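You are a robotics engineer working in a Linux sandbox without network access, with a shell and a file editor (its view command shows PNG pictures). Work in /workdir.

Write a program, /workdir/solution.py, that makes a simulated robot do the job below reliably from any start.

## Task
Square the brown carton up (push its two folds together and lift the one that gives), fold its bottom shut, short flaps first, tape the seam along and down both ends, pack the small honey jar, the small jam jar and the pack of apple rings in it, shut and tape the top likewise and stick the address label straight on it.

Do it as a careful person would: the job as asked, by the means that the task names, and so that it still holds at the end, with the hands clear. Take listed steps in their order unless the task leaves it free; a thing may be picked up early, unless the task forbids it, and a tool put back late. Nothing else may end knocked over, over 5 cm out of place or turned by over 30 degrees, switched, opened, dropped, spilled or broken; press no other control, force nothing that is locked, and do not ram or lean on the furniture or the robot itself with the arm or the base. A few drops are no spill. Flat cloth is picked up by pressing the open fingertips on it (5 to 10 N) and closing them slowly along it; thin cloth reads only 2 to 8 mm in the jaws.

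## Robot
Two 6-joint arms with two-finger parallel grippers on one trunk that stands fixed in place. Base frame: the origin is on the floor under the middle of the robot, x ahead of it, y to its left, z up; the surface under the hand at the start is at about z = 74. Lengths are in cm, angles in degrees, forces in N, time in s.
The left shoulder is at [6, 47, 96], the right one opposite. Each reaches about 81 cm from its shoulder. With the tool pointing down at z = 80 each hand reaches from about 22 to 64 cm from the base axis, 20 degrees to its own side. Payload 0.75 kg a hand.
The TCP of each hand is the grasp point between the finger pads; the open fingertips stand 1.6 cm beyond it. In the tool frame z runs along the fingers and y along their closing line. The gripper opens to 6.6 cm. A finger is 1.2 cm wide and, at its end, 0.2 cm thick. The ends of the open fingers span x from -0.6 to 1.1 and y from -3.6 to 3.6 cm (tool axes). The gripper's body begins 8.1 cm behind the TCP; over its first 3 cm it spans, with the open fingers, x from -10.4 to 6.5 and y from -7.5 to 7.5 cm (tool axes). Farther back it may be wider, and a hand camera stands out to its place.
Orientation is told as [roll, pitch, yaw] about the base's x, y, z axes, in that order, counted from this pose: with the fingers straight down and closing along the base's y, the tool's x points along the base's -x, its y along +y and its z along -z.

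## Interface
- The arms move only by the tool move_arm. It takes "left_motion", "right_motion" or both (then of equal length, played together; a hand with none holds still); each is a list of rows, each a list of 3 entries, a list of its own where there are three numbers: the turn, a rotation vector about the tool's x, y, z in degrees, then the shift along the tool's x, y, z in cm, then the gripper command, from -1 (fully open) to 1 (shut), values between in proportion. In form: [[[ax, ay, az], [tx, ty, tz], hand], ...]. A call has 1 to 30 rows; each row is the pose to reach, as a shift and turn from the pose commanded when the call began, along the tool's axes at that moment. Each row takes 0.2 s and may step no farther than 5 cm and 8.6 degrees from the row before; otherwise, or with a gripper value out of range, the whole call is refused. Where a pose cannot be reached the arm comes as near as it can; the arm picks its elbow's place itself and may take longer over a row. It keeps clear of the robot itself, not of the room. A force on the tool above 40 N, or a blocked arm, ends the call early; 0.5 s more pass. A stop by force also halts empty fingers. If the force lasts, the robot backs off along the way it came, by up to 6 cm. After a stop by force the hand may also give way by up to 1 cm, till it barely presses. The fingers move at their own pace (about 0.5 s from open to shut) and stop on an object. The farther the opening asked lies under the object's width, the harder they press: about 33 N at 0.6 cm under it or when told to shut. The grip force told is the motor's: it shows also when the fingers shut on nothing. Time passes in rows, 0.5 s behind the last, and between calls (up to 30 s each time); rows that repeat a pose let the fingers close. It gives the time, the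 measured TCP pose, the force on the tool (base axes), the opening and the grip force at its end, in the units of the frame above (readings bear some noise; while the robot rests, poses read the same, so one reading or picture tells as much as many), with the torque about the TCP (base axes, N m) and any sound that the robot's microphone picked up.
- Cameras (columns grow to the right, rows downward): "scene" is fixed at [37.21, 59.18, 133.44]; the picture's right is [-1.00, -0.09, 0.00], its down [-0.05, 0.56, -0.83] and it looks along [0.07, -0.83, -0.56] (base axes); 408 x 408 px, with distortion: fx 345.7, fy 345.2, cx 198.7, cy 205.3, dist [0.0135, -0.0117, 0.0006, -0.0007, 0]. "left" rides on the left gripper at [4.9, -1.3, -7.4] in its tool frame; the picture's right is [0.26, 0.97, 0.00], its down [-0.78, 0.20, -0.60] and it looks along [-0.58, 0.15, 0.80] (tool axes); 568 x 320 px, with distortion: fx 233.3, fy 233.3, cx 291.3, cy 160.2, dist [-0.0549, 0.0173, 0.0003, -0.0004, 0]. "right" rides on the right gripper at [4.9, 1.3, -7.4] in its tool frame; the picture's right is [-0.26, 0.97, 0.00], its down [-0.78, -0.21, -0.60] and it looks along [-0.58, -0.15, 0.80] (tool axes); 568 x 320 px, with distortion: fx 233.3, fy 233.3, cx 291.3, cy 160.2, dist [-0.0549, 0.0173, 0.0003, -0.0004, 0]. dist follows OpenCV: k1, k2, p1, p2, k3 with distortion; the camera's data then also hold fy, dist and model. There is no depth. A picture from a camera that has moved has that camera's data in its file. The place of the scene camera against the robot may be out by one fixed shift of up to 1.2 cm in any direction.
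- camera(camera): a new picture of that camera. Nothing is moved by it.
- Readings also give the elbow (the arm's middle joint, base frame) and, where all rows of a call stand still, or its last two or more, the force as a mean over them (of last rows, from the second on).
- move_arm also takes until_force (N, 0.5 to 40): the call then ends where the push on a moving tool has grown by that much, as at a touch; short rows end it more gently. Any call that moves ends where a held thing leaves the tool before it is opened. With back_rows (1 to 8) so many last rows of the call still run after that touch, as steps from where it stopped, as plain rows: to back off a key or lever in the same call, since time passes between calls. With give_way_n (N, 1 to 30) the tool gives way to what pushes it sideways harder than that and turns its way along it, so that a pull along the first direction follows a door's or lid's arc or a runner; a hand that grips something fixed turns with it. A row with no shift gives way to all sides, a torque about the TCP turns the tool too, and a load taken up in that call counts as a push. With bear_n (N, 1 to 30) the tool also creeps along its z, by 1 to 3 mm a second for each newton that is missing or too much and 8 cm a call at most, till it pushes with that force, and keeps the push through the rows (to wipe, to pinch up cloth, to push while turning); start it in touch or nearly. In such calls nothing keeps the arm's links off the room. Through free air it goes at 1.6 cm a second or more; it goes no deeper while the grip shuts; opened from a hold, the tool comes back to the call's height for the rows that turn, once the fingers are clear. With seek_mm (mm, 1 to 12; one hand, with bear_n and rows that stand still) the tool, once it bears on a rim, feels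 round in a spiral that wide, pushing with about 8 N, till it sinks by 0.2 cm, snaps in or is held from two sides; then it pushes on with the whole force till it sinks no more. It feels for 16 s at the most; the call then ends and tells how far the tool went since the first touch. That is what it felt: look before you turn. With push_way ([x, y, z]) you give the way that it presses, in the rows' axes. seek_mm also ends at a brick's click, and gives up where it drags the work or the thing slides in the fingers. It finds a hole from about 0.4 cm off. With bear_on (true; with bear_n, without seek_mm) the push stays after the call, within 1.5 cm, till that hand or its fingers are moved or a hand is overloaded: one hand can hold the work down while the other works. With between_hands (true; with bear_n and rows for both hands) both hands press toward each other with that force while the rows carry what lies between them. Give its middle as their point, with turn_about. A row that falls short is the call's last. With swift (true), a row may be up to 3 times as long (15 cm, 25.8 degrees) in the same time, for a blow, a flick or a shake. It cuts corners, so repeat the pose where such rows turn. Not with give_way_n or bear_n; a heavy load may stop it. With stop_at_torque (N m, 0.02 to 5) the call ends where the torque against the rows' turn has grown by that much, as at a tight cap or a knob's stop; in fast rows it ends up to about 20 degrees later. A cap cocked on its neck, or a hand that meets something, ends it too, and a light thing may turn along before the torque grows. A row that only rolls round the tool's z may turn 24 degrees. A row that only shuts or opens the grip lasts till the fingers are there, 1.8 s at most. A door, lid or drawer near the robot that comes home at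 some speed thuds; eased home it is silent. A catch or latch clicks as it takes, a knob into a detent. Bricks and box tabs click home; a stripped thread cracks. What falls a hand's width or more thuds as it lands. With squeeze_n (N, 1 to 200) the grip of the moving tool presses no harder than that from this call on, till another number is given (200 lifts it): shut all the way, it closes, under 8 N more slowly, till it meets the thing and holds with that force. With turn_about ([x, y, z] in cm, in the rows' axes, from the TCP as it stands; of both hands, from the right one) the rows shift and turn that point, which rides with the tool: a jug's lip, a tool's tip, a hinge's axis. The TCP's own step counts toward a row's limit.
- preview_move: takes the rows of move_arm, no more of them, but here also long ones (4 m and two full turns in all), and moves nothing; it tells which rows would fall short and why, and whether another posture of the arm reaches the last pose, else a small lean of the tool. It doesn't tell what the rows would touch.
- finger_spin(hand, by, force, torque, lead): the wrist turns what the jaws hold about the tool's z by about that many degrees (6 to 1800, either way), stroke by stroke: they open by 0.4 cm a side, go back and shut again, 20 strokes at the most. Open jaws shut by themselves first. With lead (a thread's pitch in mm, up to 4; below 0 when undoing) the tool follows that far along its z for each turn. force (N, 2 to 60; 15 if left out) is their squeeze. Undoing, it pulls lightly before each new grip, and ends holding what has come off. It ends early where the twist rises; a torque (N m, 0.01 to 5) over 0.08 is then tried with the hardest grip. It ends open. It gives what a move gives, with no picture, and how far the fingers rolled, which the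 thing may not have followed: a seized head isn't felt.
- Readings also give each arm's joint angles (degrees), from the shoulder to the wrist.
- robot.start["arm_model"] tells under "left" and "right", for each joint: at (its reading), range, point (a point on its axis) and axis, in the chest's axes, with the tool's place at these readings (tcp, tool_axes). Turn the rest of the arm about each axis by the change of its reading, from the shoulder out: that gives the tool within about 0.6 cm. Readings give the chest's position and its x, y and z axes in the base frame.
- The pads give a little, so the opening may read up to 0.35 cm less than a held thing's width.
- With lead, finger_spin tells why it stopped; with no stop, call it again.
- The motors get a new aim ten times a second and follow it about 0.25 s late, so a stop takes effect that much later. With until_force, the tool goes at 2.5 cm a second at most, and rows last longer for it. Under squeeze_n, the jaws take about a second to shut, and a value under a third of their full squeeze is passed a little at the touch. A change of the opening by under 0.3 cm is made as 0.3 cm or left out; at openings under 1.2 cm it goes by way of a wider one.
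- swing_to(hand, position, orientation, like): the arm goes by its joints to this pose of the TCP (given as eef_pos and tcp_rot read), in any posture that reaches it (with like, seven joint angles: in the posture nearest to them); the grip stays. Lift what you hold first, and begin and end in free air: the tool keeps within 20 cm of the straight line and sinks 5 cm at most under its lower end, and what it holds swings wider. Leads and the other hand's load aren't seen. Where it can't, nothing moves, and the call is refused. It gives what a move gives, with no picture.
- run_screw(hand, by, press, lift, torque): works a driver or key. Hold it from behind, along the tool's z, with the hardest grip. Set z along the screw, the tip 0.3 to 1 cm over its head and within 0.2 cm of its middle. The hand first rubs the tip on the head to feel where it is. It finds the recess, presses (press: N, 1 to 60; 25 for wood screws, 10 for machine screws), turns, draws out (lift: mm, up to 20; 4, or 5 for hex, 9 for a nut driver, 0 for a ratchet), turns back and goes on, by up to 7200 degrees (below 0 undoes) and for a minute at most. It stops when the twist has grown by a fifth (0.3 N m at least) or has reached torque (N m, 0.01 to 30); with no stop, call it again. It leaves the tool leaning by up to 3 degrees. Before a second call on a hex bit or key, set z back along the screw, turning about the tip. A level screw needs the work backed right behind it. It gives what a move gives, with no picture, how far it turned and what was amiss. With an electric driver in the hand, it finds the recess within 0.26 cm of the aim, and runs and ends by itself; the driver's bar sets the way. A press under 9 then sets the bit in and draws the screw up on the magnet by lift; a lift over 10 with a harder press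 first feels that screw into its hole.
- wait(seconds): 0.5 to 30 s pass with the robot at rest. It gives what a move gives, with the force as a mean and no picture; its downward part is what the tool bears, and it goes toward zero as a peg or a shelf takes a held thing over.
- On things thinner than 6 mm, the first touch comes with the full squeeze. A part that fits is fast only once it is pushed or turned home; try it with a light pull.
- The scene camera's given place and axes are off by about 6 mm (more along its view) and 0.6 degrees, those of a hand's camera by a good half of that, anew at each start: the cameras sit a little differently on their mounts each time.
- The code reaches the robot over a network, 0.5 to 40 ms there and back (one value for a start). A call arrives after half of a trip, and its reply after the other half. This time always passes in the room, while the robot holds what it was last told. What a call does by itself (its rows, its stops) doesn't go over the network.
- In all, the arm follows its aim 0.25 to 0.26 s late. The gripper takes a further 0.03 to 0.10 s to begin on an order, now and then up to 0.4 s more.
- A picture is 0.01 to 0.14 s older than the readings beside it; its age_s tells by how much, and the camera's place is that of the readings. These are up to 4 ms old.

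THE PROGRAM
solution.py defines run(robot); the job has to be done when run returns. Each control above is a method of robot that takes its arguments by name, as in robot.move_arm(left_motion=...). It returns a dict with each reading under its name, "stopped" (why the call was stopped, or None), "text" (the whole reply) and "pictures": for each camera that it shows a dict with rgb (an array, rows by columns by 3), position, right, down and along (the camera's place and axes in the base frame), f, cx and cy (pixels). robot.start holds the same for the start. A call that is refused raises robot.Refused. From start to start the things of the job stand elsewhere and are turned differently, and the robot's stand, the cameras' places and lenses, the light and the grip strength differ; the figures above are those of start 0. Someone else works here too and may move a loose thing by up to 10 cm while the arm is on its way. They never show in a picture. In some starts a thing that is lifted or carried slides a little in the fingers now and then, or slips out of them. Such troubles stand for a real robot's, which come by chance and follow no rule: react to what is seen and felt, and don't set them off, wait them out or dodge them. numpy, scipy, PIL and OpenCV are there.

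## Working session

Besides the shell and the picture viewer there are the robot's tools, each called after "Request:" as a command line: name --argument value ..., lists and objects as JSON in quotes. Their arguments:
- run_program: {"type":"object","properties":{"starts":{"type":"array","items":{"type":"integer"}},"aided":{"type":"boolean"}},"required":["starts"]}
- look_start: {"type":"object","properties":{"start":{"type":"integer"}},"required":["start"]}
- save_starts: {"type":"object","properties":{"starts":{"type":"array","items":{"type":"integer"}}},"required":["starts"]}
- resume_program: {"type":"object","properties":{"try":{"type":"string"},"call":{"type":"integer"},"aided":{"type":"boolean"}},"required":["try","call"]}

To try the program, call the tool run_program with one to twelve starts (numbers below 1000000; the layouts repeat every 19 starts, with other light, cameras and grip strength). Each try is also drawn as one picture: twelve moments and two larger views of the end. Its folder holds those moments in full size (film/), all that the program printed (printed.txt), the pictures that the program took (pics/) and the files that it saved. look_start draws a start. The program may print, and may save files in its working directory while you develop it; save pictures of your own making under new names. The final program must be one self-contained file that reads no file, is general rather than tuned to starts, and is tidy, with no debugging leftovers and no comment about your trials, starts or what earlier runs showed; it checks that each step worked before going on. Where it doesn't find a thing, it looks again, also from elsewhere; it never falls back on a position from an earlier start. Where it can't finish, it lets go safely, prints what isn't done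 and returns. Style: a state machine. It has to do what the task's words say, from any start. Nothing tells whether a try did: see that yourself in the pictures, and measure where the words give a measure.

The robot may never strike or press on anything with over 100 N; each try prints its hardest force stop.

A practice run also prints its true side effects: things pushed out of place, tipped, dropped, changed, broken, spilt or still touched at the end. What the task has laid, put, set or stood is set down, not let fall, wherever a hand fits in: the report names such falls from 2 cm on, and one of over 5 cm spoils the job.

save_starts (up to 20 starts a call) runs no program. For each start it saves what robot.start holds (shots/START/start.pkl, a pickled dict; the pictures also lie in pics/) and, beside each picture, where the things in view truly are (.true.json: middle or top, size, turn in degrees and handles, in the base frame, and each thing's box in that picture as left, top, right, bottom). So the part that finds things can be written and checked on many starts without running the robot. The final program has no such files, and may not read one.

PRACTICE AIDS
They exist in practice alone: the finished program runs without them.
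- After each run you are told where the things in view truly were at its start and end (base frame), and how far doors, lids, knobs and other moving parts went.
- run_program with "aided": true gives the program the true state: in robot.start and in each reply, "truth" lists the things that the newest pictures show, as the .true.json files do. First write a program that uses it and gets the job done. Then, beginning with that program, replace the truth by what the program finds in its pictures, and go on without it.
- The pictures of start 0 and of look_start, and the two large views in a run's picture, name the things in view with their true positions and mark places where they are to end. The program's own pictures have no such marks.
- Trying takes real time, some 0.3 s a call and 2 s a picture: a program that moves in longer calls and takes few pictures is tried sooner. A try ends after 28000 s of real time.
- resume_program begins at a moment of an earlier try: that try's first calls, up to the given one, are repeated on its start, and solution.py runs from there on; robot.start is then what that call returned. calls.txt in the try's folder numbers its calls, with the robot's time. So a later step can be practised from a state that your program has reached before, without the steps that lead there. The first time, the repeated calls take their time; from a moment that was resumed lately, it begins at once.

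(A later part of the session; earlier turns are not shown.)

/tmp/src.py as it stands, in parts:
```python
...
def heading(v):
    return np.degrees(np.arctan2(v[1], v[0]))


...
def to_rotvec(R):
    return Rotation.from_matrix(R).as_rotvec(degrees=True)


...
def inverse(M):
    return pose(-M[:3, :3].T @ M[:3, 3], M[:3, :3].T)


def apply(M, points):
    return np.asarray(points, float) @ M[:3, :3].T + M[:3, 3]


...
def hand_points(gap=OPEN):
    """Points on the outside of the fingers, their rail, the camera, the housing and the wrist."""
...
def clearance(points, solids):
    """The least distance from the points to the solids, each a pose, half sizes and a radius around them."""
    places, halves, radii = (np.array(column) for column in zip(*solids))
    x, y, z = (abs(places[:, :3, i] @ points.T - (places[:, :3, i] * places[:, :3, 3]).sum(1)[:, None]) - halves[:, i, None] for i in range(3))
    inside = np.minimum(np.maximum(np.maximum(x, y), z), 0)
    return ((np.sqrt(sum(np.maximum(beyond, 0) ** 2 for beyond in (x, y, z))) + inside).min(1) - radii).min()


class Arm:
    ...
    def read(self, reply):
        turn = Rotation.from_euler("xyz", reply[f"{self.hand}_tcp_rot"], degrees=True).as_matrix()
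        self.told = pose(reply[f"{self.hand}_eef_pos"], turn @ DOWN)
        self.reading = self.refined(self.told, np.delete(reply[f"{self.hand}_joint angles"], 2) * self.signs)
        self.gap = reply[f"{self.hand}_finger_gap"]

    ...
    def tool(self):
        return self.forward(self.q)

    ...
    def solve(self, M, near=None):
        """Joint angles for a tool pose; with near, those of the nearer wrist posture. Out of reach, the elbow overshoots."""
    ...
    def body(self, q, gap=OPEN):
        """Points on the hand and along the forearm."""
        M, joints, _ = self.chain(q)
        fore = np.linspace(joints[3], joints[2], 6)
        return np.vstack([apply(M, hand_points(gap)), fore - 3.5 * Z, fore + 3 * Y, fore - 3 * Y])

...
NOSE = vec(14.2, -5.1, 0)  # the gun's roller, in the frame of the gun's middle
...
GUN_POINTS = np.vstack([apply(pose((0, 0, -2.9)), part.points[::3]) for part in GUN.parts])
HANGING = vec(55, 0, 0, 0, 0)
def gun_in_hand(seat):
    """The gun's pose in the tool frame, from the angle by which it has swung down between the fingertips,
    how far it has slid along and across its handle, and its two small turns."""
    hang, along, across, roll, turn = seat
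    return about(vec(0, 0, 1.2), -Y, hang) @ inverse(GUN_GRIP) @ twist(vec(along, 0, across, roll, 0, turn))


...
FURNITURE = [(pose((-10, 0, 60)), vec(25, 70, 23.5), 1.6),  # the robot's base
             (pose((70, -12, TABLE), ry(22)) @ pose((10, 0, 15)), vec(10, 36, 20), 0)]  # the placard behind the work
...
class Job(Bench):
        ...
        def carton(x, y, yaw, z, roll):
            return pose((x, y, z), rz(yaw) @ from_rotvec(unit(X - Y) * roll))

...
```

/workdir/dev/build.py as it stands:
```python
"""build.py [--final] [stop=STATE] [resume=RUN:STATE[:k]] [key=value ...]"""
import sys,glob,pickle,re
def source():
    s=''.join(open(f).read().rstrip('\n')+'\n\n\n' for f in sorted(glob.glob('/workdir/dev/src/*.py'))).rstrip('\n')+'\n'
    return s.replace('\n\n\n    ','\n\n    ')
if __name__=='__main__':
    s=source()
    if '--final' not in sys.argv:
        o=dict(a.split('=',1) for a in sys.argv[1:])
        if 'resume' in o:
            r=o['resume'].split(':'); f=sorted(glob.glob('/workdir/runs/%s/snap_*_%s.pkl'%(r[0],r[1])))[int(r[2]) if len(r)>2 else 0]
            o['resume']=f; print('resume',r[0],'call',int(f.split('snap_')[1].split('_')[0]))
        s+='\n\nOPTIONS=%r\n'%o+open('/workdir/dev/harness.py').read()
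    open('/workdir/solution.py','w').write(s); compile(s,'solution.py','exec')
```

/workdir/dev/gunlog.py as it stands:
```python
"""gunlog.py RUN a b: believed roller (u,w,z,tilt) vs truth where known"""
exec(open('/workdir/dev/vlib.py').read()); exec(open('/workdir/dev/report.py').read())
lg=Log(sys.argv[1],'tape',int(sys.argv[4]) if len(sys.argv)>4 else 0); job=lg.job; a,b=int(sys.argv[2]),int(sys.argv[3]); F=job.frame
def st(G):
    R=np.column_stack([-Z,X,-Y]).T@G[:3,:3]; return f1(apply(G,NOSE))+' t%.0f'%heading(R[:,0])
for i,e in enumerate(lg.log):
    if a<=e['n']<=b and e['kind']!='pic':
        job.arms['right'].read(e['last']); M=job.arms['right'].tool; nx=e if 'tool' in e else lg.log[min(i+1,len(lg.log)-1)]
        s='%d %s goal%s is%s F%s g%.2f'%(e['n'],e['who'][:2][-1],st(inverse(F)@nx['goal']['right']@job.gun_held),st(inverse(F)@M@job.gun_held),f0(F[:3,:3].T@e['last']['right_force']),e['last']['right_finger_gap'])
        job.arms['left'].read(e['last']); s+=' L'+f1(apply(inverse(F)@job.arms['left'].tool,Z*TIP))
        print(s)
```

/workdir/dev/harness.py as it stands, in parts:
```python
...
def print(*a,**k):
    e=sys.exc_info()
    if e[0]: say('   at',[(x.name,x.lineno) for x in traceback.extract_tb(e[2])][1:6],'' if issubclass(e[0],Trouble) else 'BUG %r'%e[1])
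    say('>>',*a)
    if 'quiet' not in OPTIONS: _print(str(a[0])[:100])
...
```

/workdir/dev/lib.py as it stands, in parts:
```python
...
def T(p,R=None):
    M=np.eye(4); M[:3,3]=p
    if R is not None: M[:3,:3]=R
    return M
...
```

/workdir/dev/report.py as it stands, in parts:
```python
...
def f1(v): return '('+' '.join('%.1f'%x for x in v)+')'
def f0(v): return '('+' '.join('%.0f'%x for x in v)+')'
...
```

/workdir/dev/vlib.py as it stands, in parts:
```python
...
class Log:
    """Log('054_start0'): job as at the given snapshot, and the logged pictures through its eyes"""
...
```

View /workdir/view/a.png

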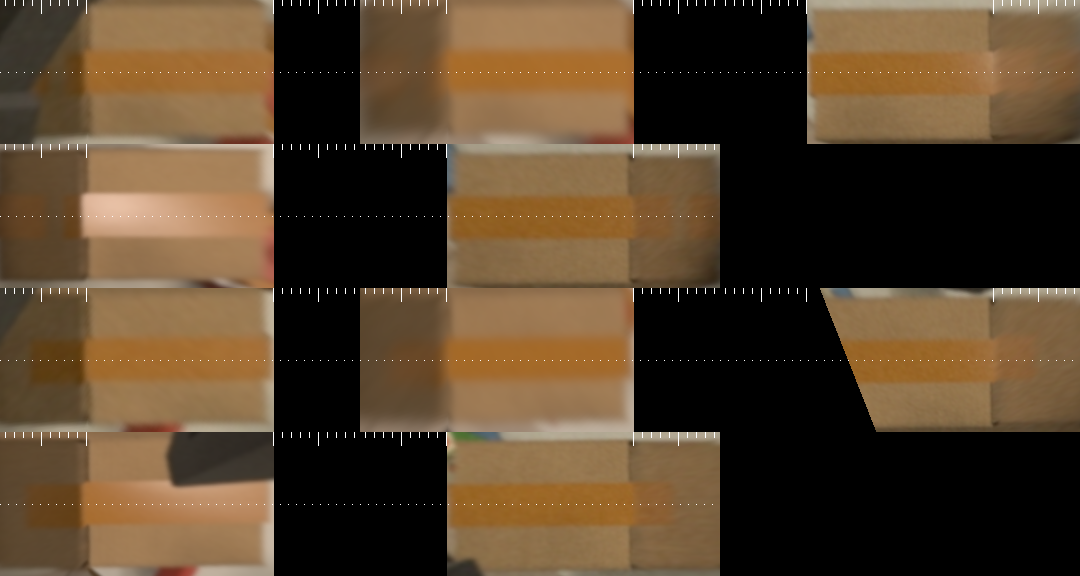

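```bash
cd /workdir && python3 dev/gunlog.py 074_start29 724 738 1 | cut -c1-110; echo; python3 dev/gunlog.py 074_start26 636 646 1 | cut -c1-110; python3 - <<'EOF'
exec(open('/workdir/dev/vlib.py').read())
for st in (29,26,27,31,33,34,37,20,21,28,51):
    for k in (0,1):
        lg=Log('074_start%d'%st,'return_gun',k); job=lg.job
        D=inverse(gun_in_hand(HANGING))@job.gun_held
        print(st,k,'nose shift',f1(apply(D,NOSE)-NOSE),'rot',f1(to_rotvec(D[:3,:3])),end=' | ' if k==0 else '\n')
EOF
```

```text
724 roll:64 goal(-5.2 0.1 -5.8) t10 is(-5.0 0.2 -5.6) t10 F(4 -5 7) g2.16 L(-1.4 5.5 -6.2)
725 roll:64 goal(-8.4 -0.0 -5.4) t25 is(-8.3 -0.2 -5.7) t25 F(7 -6 2) g2.16 L(-1.4 5.5 -6.2)
726 roll:67 goal(-10.0 -0.1 -5.6) t46 is(-10.7 -0.9 -7.1) t45 F(6 -6 -5) g2.16 L(-1.4 5.5 -6.2)
727 roll:67 goal(-10.6 -0.1 -6.9) t68 is(-10.4 -0.6 -7.4) t68 F(3 -9 0) g2.18 L(-1.4 5.5 -6.2)
728 roll:67 goal(-10.7 -0.1 -6.9) t69 is(-10.4 -0.6 -7.4) t69 F(1 -8 0) g2.18 L(-1.4 5.5 -6.2)
729 roll:67 goal(-10.7 -0.1 -8.9) t69 is(-10.7 -0.2 -7.9) t71 F(-17 1 8) g2.16 L(-1.3 5.5 -6.2)
730 roll:67 goal(-10.7 -0.1 -9.6) t68 is(-10.8 -0.0 -8.2) t70 F(-24 4 4) g2.16 L(-1.3 5.5 -6.2)
731 roll:67 goal(-10.7 -0.1 -10.2) t66 is(-10.9 0.1 -8.3) t68 F(-25 4 7) g2.16 L(-1.3 5.5 -6.2)
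732 roll:67 goal(-10.7 -0.1 -10.8) t65 is(-11.0 0.2 -8.6) t68 F(-26 4 7) g2.18 L(-1.3 5.5 -6.2)
733 roll:67 goal(-10.7 -0.1 -11.2) t64 is(-11.1 0.3 -8.8) t67 F(-27 3 9) g2.18 L(-1.3 5.5 -6.2)
734 roll:67 goal(-10.6 -0.1 -11.5) t55 is(-11.9 0.5 -9.3) t56 F(-21 1 12) g2.26 L(-1.3 5.5 -6.2)
735 roll:67 goal(-10.6 -0.1 -11.5) t45 is(-12.1 0.9 -8.8) t45 F(-21 0 17) g2.26 L(-1.3 5.5 -6.2)
736 roll:67 goal(-10.6 -0.1 -11.5) t35 is(-11.8 1.5 -8.0) t35 F(-17 1 22) g2.21 L(-1.3 5.5 -6.2)
737 roll:67 goal(-11.0 -0.1 -11.5) t25 is(-11.5 2.0 -7.4) t25 F(-15 4 27) g2.18 L(-1.3 5.3 -6.2)
738 roll:64 goal(-15.1 -0.2 1.1) t0 is(-15.0 -0.3 0.8) t0 F(0 -0 -11) g2.16 L(-1.3 5.2 -6.2)

636 roll:64 goal(-5.1 0.2 -5.8) t10 is(-5.2 0.3 -5.8) t10 F(3 -6 4) g2.16 L(-1.3 5.9 -6.0)
637 roll:64 goal(-8.4 0.1 -5.4) t25 is(-8.4 -0.2 -5.7) t25 F(5 -7 1) g2.16 L(-1.3 5.9 -6.0)
638 roll:67 goal(-10.0 0.0 -5.6) t47 is(-10.4 -0.7 -7.1) t46 F(8 -7 -5) g2.16 L(-1.3 5.9 -6.0)
639 roll:67 goal(-10.6 -0.0 -6.8) t68 is(-10.2 -0.4 -7.4) t68 F(3 -7 -0) g2.18 L(-1.3 5.9 -6.0)
640 roll:67 goal(-10.7 -0.0 -6.9) t69 is(-10.1 -0.3 -7.3) t69 F(2 -6 -1) g2.18 L(-1.3 5.9 -6.0)
641 roll:67 goal(-10.7 -0.0 -8.9) t69 is(-10.2 -0.5 -9.1) t70 F(-5 -3 1) g2.18 L(-1.3 5.9 -6.0)
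642 roll:67 goal(-10.7 -0.0 -9.6) t68 is(-10.2 -0.5 -9.8) t69 F(-20 6 -4) g2.18 L(-1.3 5.9 -6.0)
643 roll:67 goal(-10.7 -0.0 -10.2) t66 is(-10.2 -0.5 -10.4) t68 F(-18 4 -4) g2.18 L(-1.3 5.9 -6.0)
644 roll:67 goal(-10.7 -0.0 -10.7) t65 is(-10.1 -0.4 -11.1) t66 F(-18 6 -5) g2.18 L(-1.3 5.9 -6.0)
645 roll:67 goal(-10.7 -0.0 -11.2) t64 is(-10.1 -0.4 -11.4) t65 F(-19 5 -5) g2.18 L(-1.3 5.9 -6.0)
646 roll:67 goal(-10.6 -0.0 -11.5) t55 is(-10.1 -0.5 -12.5) t56 F(-12 7 -6) g2.18 L(-1.3 5.9 -6.0)
29 0 nose shift (-0.2 -0.0 -0.7) rot (0.2 1.5 -0.1) | 29 1 nose shift (-0.1 -0.0 -0.2) rot (0.3 0.8 -0.2)
26 0 nose shift (-0.3 0.2 -0.2) rot (0.4 1.0 0.7) | 26 1 nose shift (-0.2 0.1 0.1) rot (0.4 0.8 0.6)
27 0 nose shift (-0.1 -0.0 -0.1) rot (0.1 0.1 -0.0) | 27 1 nose shift (-0.0 0.0 -0.2) rot (0.3 0.6 0.1)
31 0 nose shift (-0.3 0.0 -0.6) rot (0.4 1.5 0.1) | 31 1 nose shift (-0.2 0.1 -0.1) rot (0.4 0.6 0.3)
33 0 nose shift (-0.0 0.3 0.3) rot (0.1 -0.9 1.2) | 33 1 nose shift (-0.1 0.2 -0.2) rot (0.2 0.4 1.0)
34 0 nose shift (-0.2 0.3 -0.8) rot (0.4 1.9 1.1) | 34 1 nose shift (-0.3 0.3 -0.8) rot (0.5 2.1 1.0)
37 0 nose shift (-0.3 -0.0 0.0) rot (0.4 -0.7 -0.1) | 37 1 nose shift (-0.1 0.0 -0.2) rot (0.7 0.2 0.1)
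20 0 nose shift (0.0 0.2 -1.8) rot (0.4 3.8 0.6) | 20 1 nose shift (0.0 0.1 -0.0) rot (0.5 0.3 0.6)
21 0 nose shift (-0.2 0.2 -0.3) rot (0.8 0.3 0.7) | 21 1 nose shift (-0.2 0.2 -0.6) rot (0.4 0.8 0.6)
28 0 nose shift (0.3 0.1 -1.2) rot (0.7 2.3 0.3) | 28 1 nose shift (-0.0 0.1 0.1) rot (0.5 -0.1 0.5)
51 0 nose shift (-0.2 0.1 0.1) rot (0.3 -0.6 0.5) | 51 1 nose shift (-0.2 0.1 -0.2) rot (0.3 0.1 0.5)
```

```bash
cd /workdir && cat > /tmp/t7.py <<'EOF'
exec(open('/workdir/dev/vlib.py').read())
for st,a,b in((29,726,738),(26,638,648)):
    lg=Log('074_start%d'%st,'return_gun',1); job=lg.job; F=job.frame; print(st,job.carton[:4],'T',job.dev_T[:3,3],heading(job.dev_T[:,0]))
    for e in lg.log:
        if a<=e['n']<=b and e['kind']!='pic':
            r=e['reply']
            for x in job.arms.values(): x.read(r)
            R,Lf=job.arms['right'],job.arms['left']; G=R.tool@job.gun_held
            plate=apply(G,np.vstack([np.linspace(p,q,8) for p,q in(((-3.9,2.1,-2.9),(6.7,2.1,-2.9)),((6.7,2.1,-2.9),(14.6,-4.9,-2.9)),((-3.9,-3.5,-2.9),(14.2,-5.8,-2.9)))]))
            P=np.vstack([apply(G,GUN_POINTS),plate]); Lp=apply(Lf.tool,hand_points(0))
            d=np.linalg.norm(P[:,None]-Lp,axis=2); B=R.body(R.q,2.2)
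            print(e['n'],'nose',f1(apply(inverse(F)@G,NOSE)),'FL',f0(F[:3,:3].T@r['left_force']),'gun-left %.1f'%d.min(),'hands %.1f'%np.linalg.norm(B[:,None]-Lf.body(Lf.q,0),axis=2).min(),'base %.1f'%clearance(B,FURNITURE[:1]),'q',f0(R.q),'lag',f1(R.solve(e['goal']['right'],R.q)-R.q),'tq',r['right_wrist_torque'])
EOF
python3 /tmp/t7.py
```

```text
29 [ 39.37 -18.02 -49.73  83.77] T [-0.16 -0.39  0.  ] 0.02722326051869667
726 nose (-11.6 -0.8 -0.2) FL (-5 1 26) gun-left 2.1 hands 11.0 base 13.3 q (87 28 77 -54 84 43) lag (-0.1 -0.6 -0.4 -1.8 0.5 -1.2) tq [0.53, 0.46, 0.17]
727 nose (-11.3 -0.5 -0.5) FL (-3 1 24) gun-left 3.3 hands 12.1 base 3.9 q (93 50 60 -66 99 37) lag (0.1 -0.5 0.0 -0.6 -0.4 -0.4) tq [0.7, 0.67, 0.08]
728 nose (-11.3 -0.5 -0.4) FL (-3 2 26) gun-left 3.5 hands 12.5 base 3.3 q (93 52 59 -67 100 36) lag (0.1 -0.4 -0.2 -0.6 -0.4 -0.1) tq [0.58, 0.67, 0.0]
729 nose (-11.5 -0.2 -1.0) FL (-0 2 25) gun-left 3.9 hands 13.6 base 2.1 q (94 53 59 -68 99 37) lag (-0.5 0.2 0.1 0.9 -0.8 1.6) tq [-0.22, -0.27, -0.27]
730 nose (-11.6 0.1 -1.2) FL (-3 1 25) gun-left 3.8 hands 13.6 base 2.3 q (94 52 60 -68 98 38) lag (-0.8 0.3 0.2 1.4 -0.8 2.2) tq [-0.39, -0.47, -0.26]
731 nose (-11.7 0.2 -1.4) FL (-1 1 24) gun-left 3.7 hands 13.5 base 2.6 q (94 51 62 -67 97 39) lag (-1.0 1.0 -0.5 1.7 -0.4 2.5) tq [-0.47, -0.53, -0.2]
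732 nose (-11.8 0.3 -1.6) FL (-2 2 25) gun-left 3.7 hands 13.5 base 2.7 q (94 50 63 -67 96 39) lag (-1.2 0.6 0.3 2.1 -0.9 3.0) tq [-0.5, -0.75, -0.09]
733 nose (-11.9 0.4 -1.9) FL (-0 2 25) gun-left 3.7 hands 13.5 base 2.9 q (94 49 64 -67 95 40) lag (-1.3 0.9 0.2 2.3 -1.0 2.9) tq [-0.56, -0.73, -0.19]
734 nose (-12.7 0.6 -2.4) FL (-3 1 25) gun-left 2.5 hands 13.0 base 6.6 q (92 40 73 -62 87 44) lag (-1.8 1.5 0.4 1.7 -0.2 2.5) tq [-0.82, -0.79, -0.3]
735 nose (-13.0 1.0 -1.9) FL (-3 1 24) gun-left 1.0 hands 11.5 base 11.1 q (89 29 81 -57 79 47) lag (-1.8 2.1 0.8 1.7 -0.2 2.1) tq [-0.56, -0.55, -0.27]
736 nose (-12.6 1.6 -1.1) FL (-3 2 26) gun-left 0.3 hands 9.7 base 15.1 q (84 19 89 -53 70 48) lag (-1.5 3.1 0.7 2.4 0.0 1.5) tq [-0.4, -0.46, -0.24]
737 nose (-12.3 2.1 -0.5) FL (-2 0 25) gun-left 1.0 hands 8.4 base 18.0 q (78 11 95 -47 61 46) lag (-0.8 3.4 1.1 2.5 0.0 2.0) tq [-0.43, -0.36, -0.22]
738 nose (-16.0 -0.1 7.7) FL (0 -0 26) gun-left 1.8 hands 8.2 base 28.5 q (62 -0 87 -13 62 24) lag (0.0 -0.3 -0.2 -0.0 0.1 0.1) tq [0.21, -0.14, 0.0]
26 [ 39.76 -18.2  -49.78  83.75] T [ 0.48 -0.24  0.  ] 0.2589497711018987
638 nose (-11.3 -0.7 -0.2) FL (-5 2 25) gun-left 2.0 hands 10.5 base 13.2 q (86 28 78 -53 83 43) lag (0.0 -0.9 -0.2 -1.5 0.4 -1.1) tq [0.35, 0.32, 0.13]
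639 nose (-11.0 -0.4 -0.5) FL (0 1 24) gun-left 3.1 hands 10.9 base 4.0 q (93 50 61 -66 98 38) lag (0.4 -0.5 -0.0 -0.6 -0.3 -0.1) tq [0.62, 0.65, 0.0]
640 nose (-11.0 -0.3 -0.4) FL (-1 1 25) gun-left 3.3 hands 11.2 base 3.4 q (93 51 59 -67 99 37) lag (0.4 -0.5 0.0 -0.4 -0.5 -0.1) tq [0.7, 0.6, 0.17]
641 nose (-11.1 -0.5 -2.2) FL (-1 1 25) gun-left 3.8 hands 12.5 base 1.3 q (93 53 61 -66 98 39) lag (-0.1 -0.3 -0.8 -0.2 -0.3 0.4) tq [0.3, 0.25, -0.09]
642 nose (-11.0 -0.5 -2.9) FL (-0 1 25) gun-left 3.8 hands 12.3 base 1.0 q (93 52 62 -66 97 40) lag (-0.1 -0.8 -0.3 0.0 -0.6 0.6) tq [0.44, 0.27, -0.07]
643 nose (-11.0 -0.5 -3.5) FL (-0 2 24) gun-left 3.8 hands 12.1 base 1.0 q (93 51 63 -65 96 41) lag (-0.1 -0.7 -0.4 -0.0 -0.5 0.6) tq [0.44, 0.33, -0.09]
644 nose (-11.0 -0.4 -4.2) FL (-0 1 25) gun-left 3.7 hands 11.9 base 1.0 q (92 51 65 -64 94 42) lag (0.1 -0.6 -0.6 -0.1 -0.2 0.4) tq [0.53, 0.3, 0.01]
645 nose (-10.9 -0.4 -4.5) FL (-1 1 25) gun-left 3.6 hands 11.8 base 1.0 q (92 50 66 -64 94 43) lag (0.0 -0.4 -0.8 0.0 -0.2 0.4) tq [0.64, 0.31, 0.08]
646 nose (-10.9 -0.6 -5.6) FL (-2 2 26) gun-left 2.6 hands 10.6 base 3.9 q (90 41 74 -59 87 48) lag (0.3 -1.2 -0.1 -0.5 -0.3 -0.3) tq [0.23, 0.1, -0.04]
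647 nose (-10.9 -0.6 -5.6) FL (-2 2 25) gun-left 2.2 hands 9.1 base 7.7 q (86 32 83 -55 78 50) lag (0.3 -1.1 -0.4 -0.5 -0.2 -0.1) tq [0.26, 0.22, -0.08]
648 nose (-11.2 -0.5 -5.4) FL (0 2 25) gun-left 2.1 hands 7.0 base 11.2 q (82 22 90 -50 69 50) lag (0.0 -1.0 -0.1 -0.3 -0.3 -0.0) tq [0.34, 0.22, -0.09]
```

```bash
cd /workdir; wc -l dev/src/*.py
```

```text
   149 dev/src/a_geometry.py
   338 dev/src/b_robot.py
   319 dev/src/c_vision.py
   107 dev/src/d_things.py
   133 dev/src/e_poses.py
   280 dev/src/f_bench.py
   727 dev/src/g_job.py
  2053 total
```

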